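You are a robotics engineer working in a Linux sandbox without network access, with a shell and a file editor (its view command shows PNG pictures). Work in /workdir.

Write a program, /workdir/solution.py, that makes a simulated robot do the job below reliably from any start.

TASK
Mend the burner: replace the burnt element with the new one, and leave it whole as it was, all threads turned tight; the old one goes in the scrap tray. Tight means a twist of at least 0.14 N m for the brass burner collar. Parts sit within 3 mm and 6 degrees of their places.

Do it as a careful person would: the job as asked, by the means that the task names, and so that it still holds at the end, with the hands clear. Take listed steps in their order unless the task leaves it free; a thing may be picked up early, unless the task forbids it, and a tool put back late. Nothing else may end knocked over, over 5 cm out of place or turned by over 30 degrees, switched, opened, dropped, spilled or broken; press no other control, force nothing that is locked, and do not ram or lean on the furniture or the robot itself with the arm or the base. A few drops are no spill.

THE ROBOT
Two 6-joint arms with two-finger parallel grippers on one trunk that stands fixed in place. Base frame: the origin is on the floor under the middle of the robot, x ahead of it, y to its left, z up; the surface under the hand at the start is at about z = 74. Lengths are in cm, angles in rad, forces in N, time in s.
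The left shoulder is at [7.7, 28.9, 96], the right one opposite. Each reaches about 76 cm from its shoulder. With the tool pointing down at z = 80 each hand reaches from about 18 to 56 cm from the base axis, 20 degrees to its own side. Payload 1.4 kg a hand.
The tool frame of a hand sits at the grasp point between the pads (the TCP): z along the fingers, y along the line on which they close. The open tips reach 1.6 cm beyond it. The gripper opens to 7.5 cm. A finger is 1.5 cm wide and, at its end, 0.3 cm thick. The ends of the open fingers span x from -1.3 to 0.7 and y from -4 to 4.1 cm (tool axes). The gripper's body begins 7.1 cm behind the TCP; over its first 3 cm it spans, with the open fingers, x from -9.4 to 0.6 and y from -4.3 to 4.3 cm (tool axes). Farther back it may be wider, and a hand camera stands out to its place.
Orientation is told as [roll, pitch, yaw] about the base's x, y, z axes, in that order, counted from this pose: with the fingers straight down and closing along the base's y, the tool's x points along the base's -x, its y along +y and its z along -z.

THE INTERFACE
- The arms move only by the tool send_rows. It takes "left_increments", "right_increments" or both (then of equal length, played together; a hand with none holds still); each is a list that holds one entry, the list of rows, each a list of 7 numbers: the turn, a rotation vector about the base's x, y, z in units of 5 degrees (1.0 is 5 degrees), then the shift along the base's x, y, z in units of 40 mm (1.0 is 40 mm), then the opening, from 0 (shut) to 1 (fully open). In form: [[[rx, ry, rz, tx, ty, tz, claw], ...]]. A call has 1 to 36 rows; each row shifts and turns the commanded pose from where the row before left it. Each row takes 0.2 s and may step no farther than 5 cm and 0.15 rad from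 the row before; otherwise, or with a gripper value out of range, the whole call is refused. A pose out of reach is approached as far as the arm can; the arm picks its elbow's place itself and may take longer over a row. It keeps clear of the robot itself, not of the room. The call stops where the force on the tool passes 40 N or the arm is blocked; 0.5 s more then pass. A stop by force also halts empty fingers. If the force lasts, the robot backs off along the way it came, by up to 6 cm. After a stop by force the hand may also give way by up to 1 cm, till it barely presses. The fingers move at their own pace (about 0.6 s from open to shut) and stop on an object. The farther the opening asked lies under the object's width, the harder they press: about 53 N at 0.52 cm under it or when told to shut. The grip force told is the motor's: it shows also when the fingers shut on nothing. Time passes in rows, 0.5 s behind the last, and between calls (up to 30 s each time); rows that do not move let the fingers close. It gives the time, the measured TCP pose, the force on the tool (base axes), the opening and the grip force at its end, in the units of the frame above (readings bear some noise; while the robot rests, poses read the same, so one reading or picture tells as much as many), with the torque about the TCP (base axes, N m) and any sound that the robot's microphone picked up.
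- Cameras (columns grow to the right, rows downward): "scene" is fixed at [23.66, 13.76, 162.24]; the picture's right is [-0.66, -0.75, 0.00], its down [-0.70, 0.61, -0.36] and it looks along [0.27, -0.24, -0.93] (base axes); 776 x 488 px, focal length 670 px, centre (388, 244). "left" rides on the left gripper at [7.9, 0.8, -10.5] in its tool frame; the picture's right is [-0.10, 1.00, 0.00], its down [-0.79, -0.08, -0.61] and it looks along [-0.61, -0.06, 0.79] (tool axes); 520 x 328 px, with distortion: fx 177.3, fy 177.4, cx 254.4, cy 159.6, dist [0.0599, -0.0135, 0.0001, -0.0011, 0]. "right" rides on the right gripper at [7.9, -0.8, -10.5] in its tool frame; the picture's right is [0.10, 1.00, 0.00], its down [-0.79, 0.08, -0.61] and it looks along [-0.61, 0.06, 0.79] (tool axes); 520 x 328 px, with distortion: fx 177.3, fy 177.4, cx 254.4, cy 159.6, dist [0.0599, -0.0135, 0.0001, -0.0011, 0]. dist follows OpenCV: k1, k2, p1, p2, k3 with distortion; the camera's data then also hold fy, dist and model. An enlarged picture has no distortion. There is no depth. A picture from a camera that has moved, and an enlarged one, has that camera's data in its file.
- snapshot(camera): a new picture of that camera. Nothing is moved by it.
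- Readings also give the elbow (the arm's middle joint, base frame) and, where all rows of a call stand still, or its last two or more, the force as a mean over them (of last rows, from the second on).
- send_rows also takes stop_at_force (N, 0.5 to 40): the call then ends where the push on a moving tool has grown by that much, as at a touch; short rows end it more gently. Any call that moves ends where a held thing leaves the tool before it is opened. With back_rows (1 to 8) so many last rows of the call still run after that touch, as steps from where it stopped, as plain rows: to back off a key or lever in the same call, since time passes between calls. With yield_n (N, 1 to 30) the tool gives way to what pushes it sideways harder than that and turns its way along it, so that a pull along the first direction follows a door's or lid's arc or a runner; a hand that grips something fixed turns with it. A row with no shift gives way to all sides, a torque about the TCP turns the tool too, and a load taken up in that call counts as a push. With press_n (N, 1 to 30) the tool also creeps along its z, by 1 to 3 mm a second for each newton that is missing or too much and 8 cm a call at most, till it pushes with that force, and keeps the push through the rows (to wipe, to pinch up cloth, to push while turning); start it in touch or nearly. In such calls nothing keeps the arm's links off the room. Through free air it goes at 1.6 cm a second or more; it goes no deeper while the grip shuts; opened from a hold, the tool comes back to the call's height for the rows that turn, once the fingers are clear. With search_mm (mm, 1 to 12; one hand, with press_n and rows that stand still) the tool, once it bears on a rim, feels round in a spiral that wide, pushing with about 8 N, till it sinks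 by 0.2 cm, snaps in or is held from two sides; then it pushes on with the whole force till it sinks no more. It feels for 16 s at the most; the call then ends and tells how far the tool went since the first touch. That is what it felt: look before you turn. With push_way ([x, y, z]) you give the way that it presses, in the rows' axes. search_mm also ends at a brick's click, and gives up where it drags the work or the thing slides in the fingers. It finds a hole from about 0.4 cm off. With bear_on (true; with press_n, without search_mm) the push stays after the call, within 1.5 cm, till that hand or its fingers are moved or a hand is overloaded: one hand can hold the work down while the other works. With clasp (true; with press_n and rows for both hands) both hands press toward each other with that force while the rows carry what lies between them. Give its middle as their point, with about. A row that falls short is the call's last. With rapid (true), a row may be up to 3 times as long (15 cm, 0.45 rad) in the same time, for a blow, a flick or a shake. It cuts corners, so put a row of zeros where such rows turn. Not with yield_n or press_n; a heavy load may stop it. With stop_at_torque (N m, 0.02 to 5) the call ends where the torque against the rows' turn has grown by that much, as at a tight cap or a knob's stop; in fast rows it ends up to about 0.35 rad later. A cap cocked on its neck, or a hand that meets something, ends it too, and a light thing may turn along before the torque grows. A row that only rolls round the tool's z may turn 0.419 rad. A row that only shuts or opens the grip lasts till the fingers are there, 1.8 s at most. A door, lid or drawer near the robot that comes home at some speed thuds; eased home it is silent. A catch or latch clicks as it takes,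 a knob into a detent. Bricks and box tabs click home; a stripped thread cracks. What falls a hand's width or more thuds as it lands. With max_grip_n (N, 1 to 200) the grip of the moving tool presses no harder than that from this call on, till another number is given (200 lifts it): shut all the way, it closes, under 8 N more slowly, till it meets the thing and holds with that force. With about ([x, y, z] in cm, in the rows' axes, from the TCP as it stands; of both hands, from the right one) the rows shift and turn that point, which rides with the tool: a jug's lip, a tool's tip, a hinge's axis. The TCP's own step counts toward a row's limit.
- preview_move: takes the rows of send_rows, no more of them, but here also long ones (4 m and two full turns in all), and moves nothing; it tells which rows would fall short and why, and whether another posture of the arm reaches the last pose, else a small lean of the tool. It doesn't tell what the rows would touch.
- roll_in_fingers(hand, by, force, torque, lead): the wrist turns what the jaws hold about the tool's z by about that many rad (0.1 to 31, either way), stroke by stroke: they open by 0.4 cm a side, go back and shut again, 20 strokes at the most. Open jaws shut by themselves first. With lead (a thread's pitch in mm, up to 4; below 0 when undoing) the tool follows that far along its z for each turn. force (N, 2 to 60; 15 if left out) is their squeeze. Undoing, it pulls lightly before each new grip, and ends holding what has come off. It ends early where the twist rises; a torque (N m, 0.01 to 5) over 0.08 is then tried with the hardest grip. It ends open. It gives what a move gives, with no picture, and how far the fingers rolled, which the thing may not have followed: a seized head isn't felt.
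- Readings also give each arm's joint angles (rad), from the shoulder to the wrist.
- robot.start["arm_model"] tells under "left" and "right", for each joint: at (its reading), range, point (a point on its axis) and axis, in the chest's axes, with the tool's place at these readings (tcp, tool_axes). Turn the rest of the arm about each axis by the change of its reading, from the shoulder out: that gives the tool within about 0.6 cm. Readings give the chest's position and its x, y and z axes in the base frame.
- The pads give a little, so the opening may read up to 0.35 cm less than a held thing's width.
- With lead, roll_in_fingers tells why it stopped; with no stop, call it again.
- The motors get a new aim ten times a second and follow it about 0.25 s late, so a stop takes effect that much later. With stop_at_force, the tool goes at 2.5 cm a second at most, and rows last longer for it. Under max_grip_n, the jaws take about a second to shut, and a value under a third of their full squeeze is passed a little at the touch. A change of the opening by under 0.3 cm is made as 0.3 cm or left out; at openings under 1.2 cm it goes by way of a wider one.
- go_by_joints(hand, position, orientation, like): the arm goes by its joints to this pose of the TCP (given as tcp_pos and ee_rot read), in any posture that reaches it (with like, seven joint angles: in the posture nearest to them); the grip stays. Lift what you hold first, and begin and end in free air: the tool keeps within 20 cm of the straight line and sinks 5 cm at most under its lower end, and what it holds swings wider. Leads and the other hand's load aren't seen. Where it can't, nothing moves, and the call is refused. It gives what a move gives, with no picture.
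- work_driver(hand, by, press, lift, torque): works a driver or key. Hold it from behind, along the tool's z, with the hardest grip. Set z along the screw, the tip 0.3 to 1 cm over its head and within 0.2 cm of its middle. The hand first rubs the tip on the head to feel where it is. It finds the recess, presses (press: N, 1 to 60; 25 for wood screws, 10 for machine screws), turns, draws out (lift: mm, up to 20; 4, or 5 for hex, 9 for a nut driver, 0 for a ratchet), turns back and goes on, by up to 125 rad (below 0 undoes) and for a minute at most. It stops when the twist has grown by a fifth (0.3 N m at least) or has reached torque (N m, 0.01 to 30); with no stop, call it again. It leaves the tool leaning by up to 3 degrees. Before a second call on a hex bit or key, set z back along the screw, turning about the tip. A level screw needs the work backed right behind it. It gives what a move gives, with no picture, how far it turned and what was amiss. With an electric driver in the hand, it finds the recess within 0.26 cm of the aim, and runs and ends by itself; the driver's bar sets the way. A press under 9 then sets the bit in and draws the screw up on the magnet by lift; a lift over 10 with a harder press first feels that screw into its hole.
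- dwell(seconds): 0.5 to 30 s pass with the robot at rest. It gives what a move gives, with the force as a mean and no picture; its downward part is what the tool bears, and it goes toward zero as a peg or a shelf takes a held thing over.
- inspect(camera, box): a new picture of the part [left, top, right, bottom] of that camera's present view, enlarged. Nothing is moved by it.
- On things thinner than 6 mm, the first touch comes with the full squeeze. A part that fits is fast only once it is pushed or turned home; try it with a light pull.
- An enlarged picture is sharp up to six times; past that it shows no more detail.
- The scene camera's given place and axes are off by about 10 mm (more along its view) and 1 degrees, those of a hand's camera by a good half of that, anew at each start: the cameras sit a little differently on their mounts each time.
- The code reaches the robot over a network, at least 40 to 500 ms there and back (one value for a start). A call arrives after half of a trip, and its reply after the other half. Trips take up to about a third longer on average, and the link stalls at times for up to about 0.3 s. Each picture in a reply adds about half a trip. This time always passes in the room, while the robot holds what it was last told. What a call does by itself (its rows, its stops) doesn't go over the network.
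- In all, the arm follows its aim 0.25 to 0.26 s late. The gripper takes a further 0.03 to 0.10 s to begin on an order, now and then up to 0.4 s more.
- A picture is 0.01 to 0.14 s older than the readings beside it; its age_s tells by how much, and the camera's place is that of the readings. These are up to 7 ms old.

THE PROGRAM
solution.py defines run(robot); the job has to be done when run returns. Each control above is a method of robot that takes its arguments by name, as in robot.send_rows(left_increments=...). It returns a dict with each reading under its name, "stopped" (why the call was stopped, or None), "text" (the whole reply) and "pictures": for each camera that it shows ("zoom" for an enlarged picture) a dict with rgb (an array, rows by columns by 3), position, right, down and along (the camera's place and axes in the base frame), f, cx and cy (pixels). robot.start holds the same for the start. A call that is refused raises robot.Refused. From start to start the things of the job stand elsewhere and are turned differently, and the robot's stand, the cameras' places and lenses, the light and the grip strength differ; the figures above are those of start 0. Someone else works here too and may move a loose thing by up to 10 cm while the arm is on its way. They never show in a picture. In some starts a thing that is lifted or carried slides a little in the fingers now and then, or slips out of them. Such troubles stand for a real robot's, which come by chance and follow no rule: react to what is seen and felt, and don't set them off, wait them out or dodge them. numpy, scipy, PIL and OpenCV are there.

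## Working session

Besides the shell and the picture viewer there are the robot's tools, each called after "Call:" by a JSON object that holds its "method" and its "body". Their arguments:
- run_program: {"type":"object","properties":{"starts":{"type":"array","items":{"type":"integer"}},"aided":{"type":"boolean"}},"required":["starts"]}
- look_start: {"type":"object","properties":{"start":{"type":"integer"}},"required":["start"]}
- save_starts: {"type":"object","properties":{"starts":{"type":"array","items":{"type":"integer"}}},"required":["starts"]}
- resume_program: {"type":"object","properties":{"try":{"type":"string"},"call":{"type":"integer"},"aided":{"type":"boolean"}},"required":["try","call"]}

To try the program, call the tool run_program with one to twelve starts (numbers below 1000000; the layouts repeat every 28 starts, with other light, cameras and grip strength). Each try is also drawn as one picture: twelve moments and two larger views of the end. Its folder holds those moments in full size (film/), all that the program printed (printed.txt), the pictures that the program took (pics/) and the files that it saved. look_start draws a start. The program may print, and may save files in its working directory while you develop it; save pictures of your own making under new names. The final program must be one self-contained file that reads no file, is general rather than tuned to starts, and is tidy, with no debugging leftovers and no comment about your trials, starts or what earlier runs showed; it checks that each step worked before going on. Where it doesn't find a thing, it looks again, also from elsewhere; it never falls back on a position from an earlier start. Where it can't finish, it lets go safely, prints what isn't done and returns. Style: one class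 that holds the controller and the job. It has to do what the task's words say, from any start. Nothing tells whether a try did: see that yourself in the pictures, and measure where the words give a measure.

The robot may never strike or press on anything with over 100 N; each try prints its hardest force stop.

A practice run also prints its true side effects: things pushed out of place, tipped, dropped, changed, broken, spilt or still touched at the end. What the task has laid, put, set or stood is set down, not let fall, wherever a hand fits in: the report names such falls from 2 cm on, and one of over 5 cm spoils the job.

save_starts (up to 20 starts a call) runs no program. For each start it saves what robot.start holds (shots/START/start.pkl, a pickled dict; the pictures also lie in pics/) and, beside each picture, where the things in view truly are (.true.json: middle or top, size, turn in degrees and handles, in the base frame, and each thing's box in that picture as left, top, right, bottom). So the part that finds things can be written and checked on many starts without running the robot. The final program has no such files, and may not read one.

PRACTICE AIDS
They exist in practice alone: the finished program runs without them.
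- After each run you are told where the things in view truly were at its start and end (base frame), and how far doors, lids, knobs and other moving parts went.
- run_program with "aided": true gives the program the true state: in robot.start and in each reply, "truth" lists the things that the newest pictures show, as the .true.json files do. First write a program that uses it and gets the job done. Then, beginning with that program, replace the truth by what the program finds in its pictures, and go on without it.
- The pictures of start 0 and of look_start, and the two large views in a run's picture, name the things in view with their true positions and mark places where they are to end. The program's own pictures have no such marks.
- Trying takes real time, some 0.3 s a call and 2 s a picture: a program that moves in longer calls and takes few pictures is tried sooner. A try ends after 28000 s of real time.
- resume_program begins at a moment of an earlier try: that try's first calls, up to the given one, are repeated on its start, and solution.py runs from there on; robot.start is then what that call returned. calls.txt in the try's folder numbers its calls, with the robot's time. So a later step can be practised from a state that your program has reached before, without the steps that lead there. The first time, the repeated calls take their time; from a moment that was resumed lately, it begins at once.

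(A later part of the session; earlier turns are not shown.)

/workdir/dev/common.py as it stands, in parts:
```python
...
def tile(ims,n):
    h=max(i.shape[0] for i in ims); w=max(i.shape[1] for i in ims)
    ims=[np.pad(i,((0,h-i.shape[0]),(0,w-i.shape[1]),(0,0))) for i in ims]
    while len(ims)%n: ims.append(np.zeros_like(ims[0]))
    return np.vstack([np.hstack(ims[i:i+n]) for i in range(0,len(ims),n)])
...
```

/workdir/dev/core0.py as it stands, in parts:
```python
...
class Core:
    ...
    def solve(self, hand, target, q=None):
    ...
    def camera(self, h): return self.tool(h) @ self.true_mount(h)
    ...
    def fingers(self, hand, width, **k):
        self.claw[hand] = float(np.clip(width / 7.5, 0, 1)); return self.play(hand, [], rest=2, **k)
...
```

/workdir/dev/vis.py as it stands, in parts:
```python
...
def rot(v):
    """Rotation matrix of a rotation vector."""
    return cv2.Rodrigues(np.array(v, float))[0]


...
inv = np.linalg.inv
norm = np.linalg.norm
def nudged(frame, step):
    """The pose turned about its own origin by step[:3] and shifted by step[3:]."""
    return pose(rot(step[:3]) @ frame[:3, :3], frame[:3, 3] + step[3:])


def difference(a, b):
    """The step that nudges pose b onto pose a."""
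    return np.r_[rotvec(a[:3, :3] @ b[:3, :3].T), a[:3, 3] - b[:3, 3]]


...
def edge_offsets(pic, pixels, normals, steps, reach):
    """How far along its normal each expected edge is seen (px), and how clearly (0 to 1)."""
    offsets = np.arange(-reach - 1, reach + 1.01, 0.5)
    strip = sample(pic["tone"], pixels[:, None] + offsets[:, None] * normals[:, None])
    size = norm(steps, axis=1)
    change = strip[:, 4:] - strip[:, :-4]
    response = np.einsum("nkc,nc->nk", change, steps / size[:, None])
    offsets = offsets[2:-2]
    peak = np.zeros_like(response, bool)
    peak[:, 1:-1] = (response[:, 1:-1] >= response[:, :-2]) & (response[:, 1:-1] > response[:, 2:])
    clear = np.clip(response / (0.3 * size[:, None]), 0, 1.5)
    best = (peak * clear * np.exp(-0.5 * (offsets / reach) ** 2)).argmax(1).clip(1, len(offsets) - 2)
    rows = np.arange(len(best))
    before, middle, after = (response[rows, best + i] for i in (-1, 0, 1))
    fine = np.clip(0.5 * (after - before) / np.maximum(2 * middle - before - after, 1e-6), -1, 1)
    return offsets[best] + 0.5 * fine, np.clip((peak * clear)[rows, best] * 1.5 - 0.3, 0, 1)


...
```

View /workdir/view/a.png

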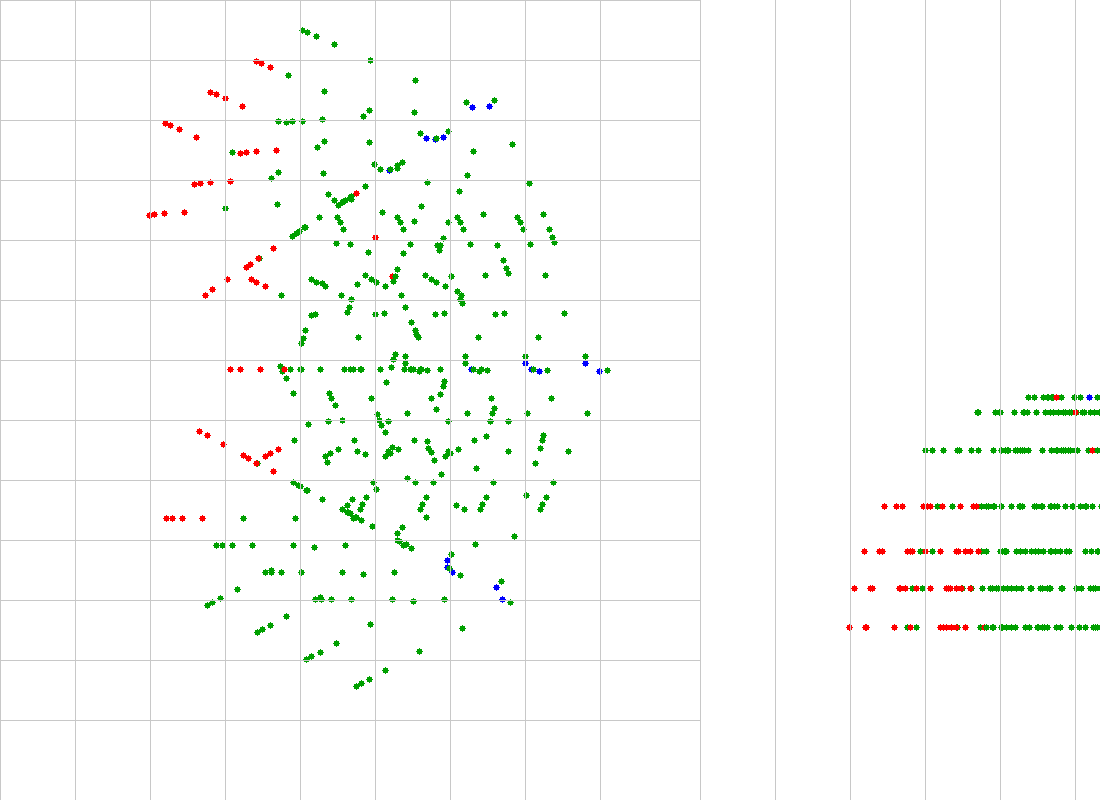

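```bash
mkdir -p /workdir/src; cd /workdir/src; cat > a_data.py <<'EOF'
"""Mend the incense burner: take it apart, change the element and put it together again.

Every thing is a solid of known profile, and its pose is measured by fitting that solid's edges
to enlarged pictures of the hand cameras. Sightings of the burner and of the hand's own fingers
also feed a Kalman filter that learns how the arm and its camera differ from their readings.
Lengths are in cm, angles in rad, and poses are 4x4 matrices.
"""
from collections import namedtuple
from itertools import product

import cv2
import numpy as np
from numpy.linalg import inv, norm
from scipy.spatial.transform import Rotation

TABLE_Z = 74.0
SIDE = {"left": 1, "right": -1}

TABLE, WOOD, GOLD, BRASS, RIM = (170, 165, 140), (58, 28, 22), (110, 70, 22), (140, 92, 20), (105, 70, 15)
COPPER, CLAY, STEEL, SHADE, HOLE = (135, 55, 18), (160, 70, 38), (140, 130, 105), (85, 75, 62), (30, 22, 15)
WHITE, GREY, COIL, SOOT, EMBER = (200, 195, 175), (145, 135, 105), (140, 70, 30), (62, 50, 40), (85, 42, 28)
RED, DARK_RED = (150, 35, 25), (105, 18, 14)


def element(top, side, coil):
    rings = [(r, 2.42, colour) for r, colour in zip((1.27, 1.14, 0.86, 0.74, 0.46, 0.34), (top, coil) * 3)]
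    return [(0, 1, side), (1.7, 1, side), (1.8, 1.1, side), (1.8, 2.3, side), (1.7, 2.4, top), *rings, (0, 2.4, top)]


# Profiles: radius, height, and the colour of the face that ends there.
SHAPES = {
    "base": [(0, 0.2, WOOD), (5.51, 0.2, WOOD), (5.53, 0.49, WOOD), (5.54, 1.31, GOLD), (5.52, 1.6, WOOD),
             (3.04, 3, WOOD), (3.05, 3.51, GOLD), (3.65, 4.5, WOOD), (3.65, 5, GOLD), (0, 5, WOOD)],
    "neck": [(0, 5, BRASS), (2.42, 5, BRASS), (2.42, 6, BRASS), (2.25, 6.2, BRASS), (0, 6.2, BRASS)],
    "collar": [(2.5, 0, BRASS), (2.95, 0.02, BRASS), (2.98, 1.7, BRASS), (2.85, 2.1, BRASS), (2.85, 3.8, BRASS),
               (2.95, 4.1, BRASS), (2.95, 5.1, BRASS), (2.5, 5.1, RIM), (2.4, 4.3, RIM), (2.05, 4.3, RIM),
               (2.05, 3.9, RIM), (2.45, 3.9, RIM), (2.5, 0, RIM)],
    "dome": [(0, 0, COPPER), (2.3, 0, COPPER), (2.4, 0.7, COPPER), (2.93, 0.7, COPPER), (2.78, 1.58, COPPER),
             (2.5, 2.17, COPPER), (1.83, 2.98, COPPER), (1.05, 3.5, COPPER), (0.39, 3.76, COPPER),
             (0.69, 4.17, COPPER), (0.69, 5.3, COPPER), (0.2, 5.8, COPPER), (0, 5.8, COPPER)],
    "ring": [(1.9, 0, CLAY), (2.33, 0, CLAY), (2.33, 1.7, CLAY), (1.9, 1.7, CLAY), (1.9, 0, CLAY)],
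    "dish": [(0, 0, STEEL), (1.8, 0, STEEL), (1.8, 0.3, STEEL), (2.33, 0.3, STEEL), (2.33, 1.5, STEEL),
             (2.05, 1.5, SHADE), (2.05, 0.5, SHADE), (0, 0.5, SHADE)],
    "old": element(SOOT, SOOT, EMBER),
    "new": element(WHITE, GREY, COIL),
    "pin": [(0, 0, BRASS), (0.07, 0, BRASS), (0.17, 0.2, BRASS), (0.17, 1, BRASS)],
    "tray": [(0, 0, RED), (5, 0, RED), (5, 2.2, RED), (4.6, 2.2, RED), (4.6, 0.4, DARK_RED), (0, 0.4, DARK_RED)],
}
SQUARE = {"base", "tray"}


def up(z):
    """The pose, or the shift, z above the origin."""
    out = np.eye(4)
    out[2, 3] = z
    return out


# The solids of each thing. The guard ring and the dish that sits in it are moved as one.
BODIES = {
    "burner": [("base", up(0)), ("neck", up(0))],
    "tray": [("tray", np.diag([1.2, 1, 1, 1]))],
    "guard": [("ring", up(0)), ("dish", up(1.4))],
    **{name: [(name, up(0))] for name in ("dome", "collar", "old", "new")},
}

# seat: height of the part's foot in the whole burner; width, hold: its width and height at the grip;
# sink: how far the finger tips reach below that; lean: the best lean of the hand; force: of the grip.
Part = namedtuple("Part", "title seat height width hold sink lean force")
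PARTS = {
    "old": Part("burnt element", 5.2, 2.4, 3.6, 1.8, 0.55, 0.45, 35),
    "new": Part("new element", 5.2, 2.4, 3.6, 1.8, 0.6, 0.7, 35),
    "guard": Part("guard ring with the dish", 6.2, 2.9, 4.66, 1.7, 1.1, 0.4, 20),
    "collar": Part("collar", 5.2, 5.1, 5.9, 3.0, 1.8, 0.25, 35),
    "dome": Part("dome", 9.6, 5.8, 1.38, 4.75, 0.7, 0.35, 30),
}

# The outline of a finger as its camera sees it, from the middle of its pad.
FINGER = np.array([(0.7, 1.92, -4.5), (0.7, 1.3, -3), (0.7, 0.62, -1.3), (0.7, 0.2, 1.55), (0.55, 0, 1.6),
                   (-0.8, 0, 1.6), (-2.09, 0, 0), (-4.62, 0.23, -2.4)])

# Points on the hand behind its finger tips (tool frame), each with the room that it needs.
HULL = np.array([(7.9, 0, -10.5, 3.5)] + [(x, y * s, z, 1) for s in (1, 0, -1) for x, y, z in (
    (0.7, 4.5, -4), (-5, 4.5, -3), (0.6, 5, -7.1), (-4.4, 5, -7.1), (-9.4, 5, -7.1), (0.6, 5, -14),
    (-9.4, 5, -14), (-12, 4, -18), (-12, 4, -26), (-4, 4, -26))])

# How far an arm may differ from its readings: for each joint its zero, its sag under load, its scale
# and its play; then turn and shift of the arm's stand, of the tool from place to place, and of the camera.
ARM_SD = np.r_[[0.035] * 7, 0.001, 0.002, 0.001, 0.003, 0.006, 0.01, 0.005, [0.008] * 5, 0.003, 0.003, [0.0008] * 7,
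               [0.004] * 3, [0.1] * 3, [0.003] * 3, [0.05] * 3, [0.01] * 3, [0.45] * 3]
JOINTS, PLAY, STAND, DRIFT, MOUNT = slice(0, 28), slice(21, 28), slice(28, 34), slice(34, 40), slice(40, 46)
SLOT = {"left": slice(0, 46), "right": slice(46, 92), "burner": slice(92, 98)}
EDGE_NOISE = 2.0


class Mishap(Exception):
    """A step went wrong, and may be tried again."""


class Stuck(Exception):
    """The job cannot go on."""


EOF
cat > b_geo.py <<'EOF'
# ---------------------------------------------------------------------------------------------- geometry

def rot(vector):
    """Rotation matrix of a rotation vector."""
    return cv2.Rodrigues(np.array(vector, float))[0]


def pose(turn=np.eye(3), place=(0, 0, 0)):
    """Pose of a rotation matrix and a position."""
    out = np.eye(4)
    out[:3, :3], out[:3, 3] = turn, place
    return out


def spin(angle):
    """A turn about z."""
    return pose(rot([0, 0, angle]))


def about(pivot, vector):
    """A turn by a rotation vector about a point."""
    turn = rot(vector)
    return pose(turn, pivot - turn @ pivot)


def attitude(heading, lean):
    """The tool's axes with the fingers leaning from straight down toward a heading."""
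    return rot([0, 0, heading]) @ rot([0, np.pi - lean, 0])


def square_up(axes):
    """The rotation matrix nearest to three rounded axes."""
    u, _, v = np.linalg.svd(np.array(axes, float).T)
    return u @ v


def nudged(frame, step):
    """The pose turned about its own origin by step[:3] and shifted by step[3:]."""
    return pose(rot(step[:3]) @ frame[:3, :3], frame[:3, 3] + step[3:])


def difference(a, b):
    """The step that nudges pose b onto pose a."""
    return np.r_[Rotation.from_matrix(a[:3, :3] @ b[:3, :3].T).as_rotvec(), a[:3, 3] - b[:3, 3]]


def apply(frame, points):
    return np.asarray(points, float) @ frame[:3, :3].T + frame[:3, 3]


def twists(axes, pivot):
    """The twists (columns) of unit turns about, and unit shifts along, three axes through a point."""
    return np.block([[axes, np.zeros((3, 3))], [np.cross(pivot, axes.T).T, axes]])


def tilt(frame):
    return np.arccos(np.clip(frame[2, 2], -1, 1))


def yaw(frame):
    return np.arctan2(frame[1, 0] - frame[0, 1], frame[0, 0] + frame[1, 1])


def apart(a, b):
    """The level distance between two poses."""
    return norm(a[:2, 3] - b[:2, 3])


def extent(name, frame):
    """The lowest and the highest z of a thing."""
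    rims = np.vstack([profile(shape)[0] + (0, at[2, 3]) for shape, at in BODIES[name]])
    middle, swing = frame[2, 3] + rims[:, 1] * frame[2, 2], rims[:, 0] * np.sin(tilt(frame))
    return (middle - swing).min(), (middle + swing).max()


def middle_of(name, frame):
    return apply(frame, (0, 0, np.mean(extent(name, up(0)))))


def standing(name, frame):
    """The pose moved up or down till the thing touches the table."""
    return up(TABLE_Z - extent(name, frame)[0]) @ frame


# ---------------------------------------------------------------------------------------------- vision

def to_pixels(pic, points):
    """Pixels of points in the camera's frame."""
    return points[..., :2] / np.maximum(points[..., 2:], 0.1) * pic["f"] + (pic["cx"] - 0.5, pic["cy"] - 0.5)


def to_rays(pic, pixels):
    flat = (np.asarray(pixels, float) - (pic["cx"] - 0.5, pic["cy"] - 0.5)) / pic["f"]
    return np.concatenate([flat, np.ones_like(flat[..., :1])], -1)


def sample(image, pixels):
    pixels = pixels.astype(np.float32)
    return cv2.remap(image, pixels[..., 0], pixels[..., 1], cv2.INTER_LINEAR, borderMode=cv2.BORDER_REPLICATE)


def in_view(pic, pixels):
    """Which pixels lie in the picture and clear of the hand."""
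    height, width = pic["hidden"].shape
    inside = (pixels > 3).all(-1) & (pixels < (width - 4, height - 4)).all(-1)
    inside[inside] = ~pic["hidden"][tuple(pixels[inside][:, ::-1].astype(int).T)]
    return inside


def profile(shape):
    rows = SHAPES[shape]
    return np.array([row[:2] for row in rows], float), np.array([row[2] for row in rows[1:]], float)


def placed(bodies, frame):
    return [(shape, frame @ at) for shape, at in bodies]


def cast(bodies, rays):
    """Depth and colour of what each ray from the camera meets first."""
    depth = np.full(len(rays), np.inf)
    colour = np.tile(np.array(TABLE, float), (len(rays), 1))
    for shape, frame in bodies:
        corners, colours = profile(shape)
        eye, ways = inv(frame)[:3, 3], rays @ inv(frame)[:3, :3].T
        ball = norm(corners * (1.5 if shape in SQUARE else 1, 1), axis=1).max()
        near = np.flatnonzero(norm(np.cross(eye, ways), axis=1) < ball * norm(ways, axis=1))
        if not len(near):
            continue
        way, start, run = ways[near, None], corners[:-1], np.diff(corners, axis=0)
        length = norm(run, axis=1)
        a, b = run[:, 1] / length, -run[:, 0] / length
        k, m = a * start[:, 0] + b * (start[:, 1] - eye[2]), b * way[..., 2]
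        with np.errstate(all="ignore"):
            if shape in SQUARE:
                t = np.array([(k - s * a * eye[i]) / (m + s * a * way[..., i]) for i in (0, 1) for s in (1, -1)])
            else:
                qa = a * a * (way[..., :2] ** 2).sum(-1) - m * m
                qb = a * a * (way[..., :2] @ eye[:2]) + k * m
                root = np.sqrt(np.maximum(qb * qb - qa * (a * a * (eye[:2] @ eye[:2]) - k * k), 0))
                t = np.array([(-qb - root) / qa, (-qb + root) / qa])
            x, y, z = (eye[i] + t * way[..., i] for i in range(3))
            r = (np.maximum(abs(x), abs(y)) if shape in SQUARE else np.hypot(x, y)) - start[:, 0]
            z = z - start[:, 1]
            along = a * z - b * r
            hit = (abs(a * r + b * z) < 1e-3) & (along >= 0) & (along <= length) & (t > 0)
        t = np.where(hit, t, np.inf).min(0)
        first = t.min(1) < depth[near]
        depth[near[first]], colour[near[first]] = t.min(1)[first], colours[t.argmin(1)[first]]
    return depth, colour


def outline(shape, frame, spacing):
    """Points and tangents, in the camera's frame, of a solid's edges and silhouette."""
    corners, _ = profile(shape)
    eye = inv(frame)[:3, 3]
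    points, tangents = [], []
    for r, z in corners[corners[:, 0] > 0]:
        if shape in SQUARE:
            s = np.linspace(-r, r, int(2 * r / spacing) + 3)[1:-1]
            for quarter in range(4):
                turn = rot([0, 0, quarter * np.pi / 2])
                points.append(np.c_[s * 0 + r, s, s * 0 + z] @ turn.T)
                tangents.append(np.tile(turn[:, 1], (len(s), 1)))
        else:
            s = np.linspace(0, 2 * np.pi, max(int(2 * np.pi * r / spacing), 12), endpoint=False)
            points.append(np.c_[r * np.cos(s), r * np.sin(s), s * 0 + z])
            tangents.append(np.c_[-np.sin(s), np.cos(s), s * 0])
    for (r, z), (dr, dz) in zip(corners, np.diff(corners, axis=0)):
        if abs(dz) < 0.05:
            continue
        if shape in SQUARE:
            sides = product((1, -1), repeat=2)
        else:
            cosine = (r + dr / dz * (eye[2] - z)) / max(norm(eye[:2]), 1e-6)
            if abs(cosine) >= 1:
                continue
            angles = np.arctan2(eye[1], eye[0]) + np.arccos(cosine) * np.array([1, -1])
            sides = zip(np.cos(angles), np.sin(angles))
        count = int(np.hypot(dr, dz) / spacing * 1.3) + 1
        s = (np.arange(count) + 0.5) / count
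        for x, y in sides:
            run = np.array([dr * x, dr * y, dz])
            points.append((r * x, r * y, z) + s[:, None] * run)
            tangents.append(np.tile(run / norm(run), (count, 1)))
    return apply(frame, np.vstack(points)), np.vstack(tangents) @ frame[:3, :3].T


def drawn(pic, points, tangents):
    """Those edge points that lie in the picture, with their pixels and normals."""
    pixels = to_pixels(pic, points)
    along = to_pixels(pic, points + 0.01 * tangents) - pixels
    normals = along[:, ::-1] * (1, -1) / (norm(along, axis=1, keepdims=True) + 1e-9)
    keep = (points[:, 2] > 2) & in_view(pic, pixels)
    return points[keep], pixels[keep], normals[keep]


def solid_edges(pic, bodies, others=(), spacing=0.2):
    """A model of solids: for a pose it gives the visible edge points, their pixels, normals and colour steps."""
    def model(frame, gap=1.2):
        scene = placed(bodies, frame)
        lines = [outline(shape, at, spacing) for shape, at in scene]
        points, pixels, normals = drawn(pic, *map(np.vstack, zip(*lines)))
        scene += others
        keep = cast(scene, to_rays(pic, pixels))[0] > points[:, 2] - 0.12
        points, pixels, normals = points[keep], pixels[keep], normals[keep]
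        ahead, behind = (cast(scene, to_rays(pic, pixels + s * gap * normals))[1] for s in (1, -1))
        keep = norm(ahead - behind, axis=1) > 20
        return points[keep], pixels[keep], normals[keep], (ahead - behind)[keep]
    return model


def finger_edges(pic, opening):
    """The same kind of model for the outline of the camera's own fingers."""
    points, tangents = [], []
    for side in (1, -1):
        line = (FINGER + (0, opening / 2, 0)) * (1, side, 1)
        for a, b in zip(line, line[1:]):
            count = int(np.clip(norm(b - a) / 0.1, 2, 10))
            points.extend(a + (np.arange(count)[:, None] + 0.5) / count * (b - a))
            tangents.extend([side * (a - b)] * count)

    def model(frame, gap=None):
        shown = drawn(pic, apply(frame, points), tangents @ frame[:3, :3].T)
        return *shown, np.tile([110.0, 105, 85], (len(shown[0]), 1))
    return model


def edge_offsets(pic, pixels, normals, steps, reach):
    """How far along its normal each expected edge is seen (px), and how clearly (0 to 1)."""
    offsets = np.arange(-reach - 1, reach + 1.01, 0.5)
    strip = sample(pic["tone"], pixels[:, None] + offsets[:, None] * normals[:, None])
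    size = norm(steps, axis=1)
    response = np.einsum("nkc,nc->nk", strip[:, 4:] - strip[:, :-4], steps / size[:, None])
    offsets = offsets[2:-2]
    peak = np.zeros_like(response, bool)
    peak[:, 1:-1] = (response[:, 1:-1] >= response[:, :-2]) & (response[:, 1:-1] > response[:, 2:])
    clear = peak * np.clip(response / (0.3 * size[:, None]), 0, 1.5)
    best = (clear * np.exp(-0.5 * (offsets / reach) ** 2)).argmax(1).clip(1, len(offsets) - 2)
    rows = np.arange(len(best))
    before, middle, after = (response[rows, best + i] for i in (-1, 0, 1))
    fine = np.clip(0.5 * (after - before) / np.maximum(2 * middle - before - after, 1e-6), -1, 1)
    return offsets[best] + 0.5 * fine, np.clip(clear[rows, best] * 1.5 - 0.3, 0, 1)


def align(pic, frame, model, slack):
    """Shift a pose across the view, by up to slack, to where its edges match best. Gives it and the match."""
    points, pixels, normals, steps = model(frame, 2.5)
    if len(points) < 12:
        return frame, 0.0
    pixels, normals, steps = (values[::len(points) // 200 + 1] for values in (pixels, normals, steps))
    scale = pic["f"] / points[:, 2].mean()
    reach = slack * scale
    stride = max(reach / 14, 1.5)
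    soft = cv2.GaussianBlur(pic["tone"], (0, 0), stride * 0.6)
    grid = np.arange(-reach, reach + 0.01, stride)
    shifts = np.stack(np.meshgrid(grid, grid), -1).reshape(-1, 2)
    ahead, behind = (sample(soft, (pixels + s * 1.2 * stride * normals)[:, None] + shifts) for s in (1, -1))
    change = ahead - behind
    match = 2 * np.einsum("nkc,nc->nk", change, steps) / ((change ** 2).sum(-1) + (steps ** 2).sum(-1)[:, None])
    score = np.maximum(match, 0).mean(0) * (1 - 0.1 * (shifts ** 2).sum(1) / reach ** 2)
    return nudged(frame, np.r_[0, 0, 0, shifts[score.argmax()] / scale, 0]), score.max()


def fit(pic, guess, model, spread):
    """Fit a model's pose, in the camera's frame, to a picture; spread is the covariance of the guess.

    Gives the pose, the information matrix of the edges alone, and the share of the edges that were met.
    """
    frame, firm = guess, inv(spread)
    scale = pic["f"] / max(frame[2, 3], 5)
    slack = min(2 * np.sqrt(spread[3, 3] + spread[4, 4]), 5) + 0.2
    if slack * scale > 6:
        frame = align(pic, frame, model, slack)[0]
    for reach in (12, 8, 5, 3, 3):
        points, pixels, normals, steps = model(frame)
        if len(points) < 12:
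            return guess, np.zeros((6, 6)), 0.0
        seen, clear = edge_offsets(pic, pixels, normals, steps, reach)
        pull = np.c_[normals, -(normals * points[:, :2]).sum(1) / points[:, 2]] * pic["f"] / points[:, 2:]
        slope = np.c_[np.cross(points - frame[:3, 3], pull), pull]
        step, back = np.zeros(6), difference(guess, frame)
        for width in reach * np.array([1.0, 0.6, 0.4, 0.25, 0.2]):
            weight = clear / (1 + ((seen - slope @ step) / width) ** 2) ** 2 / EDGE_NOISE ** 2
            info = slope.T @ (slope * weight[:, None])
            step = np.linalg.solve(info + firm, slope.T @ (weight * seen) + firm @ back)
        frame = nudged(frame, step)
    return frame, info, float(np.mean((clear > 0.2) & (abs(seen - slope @ step) < 0.7 + 0.02 * scale)))


EOF
```

```text
(no output)
```

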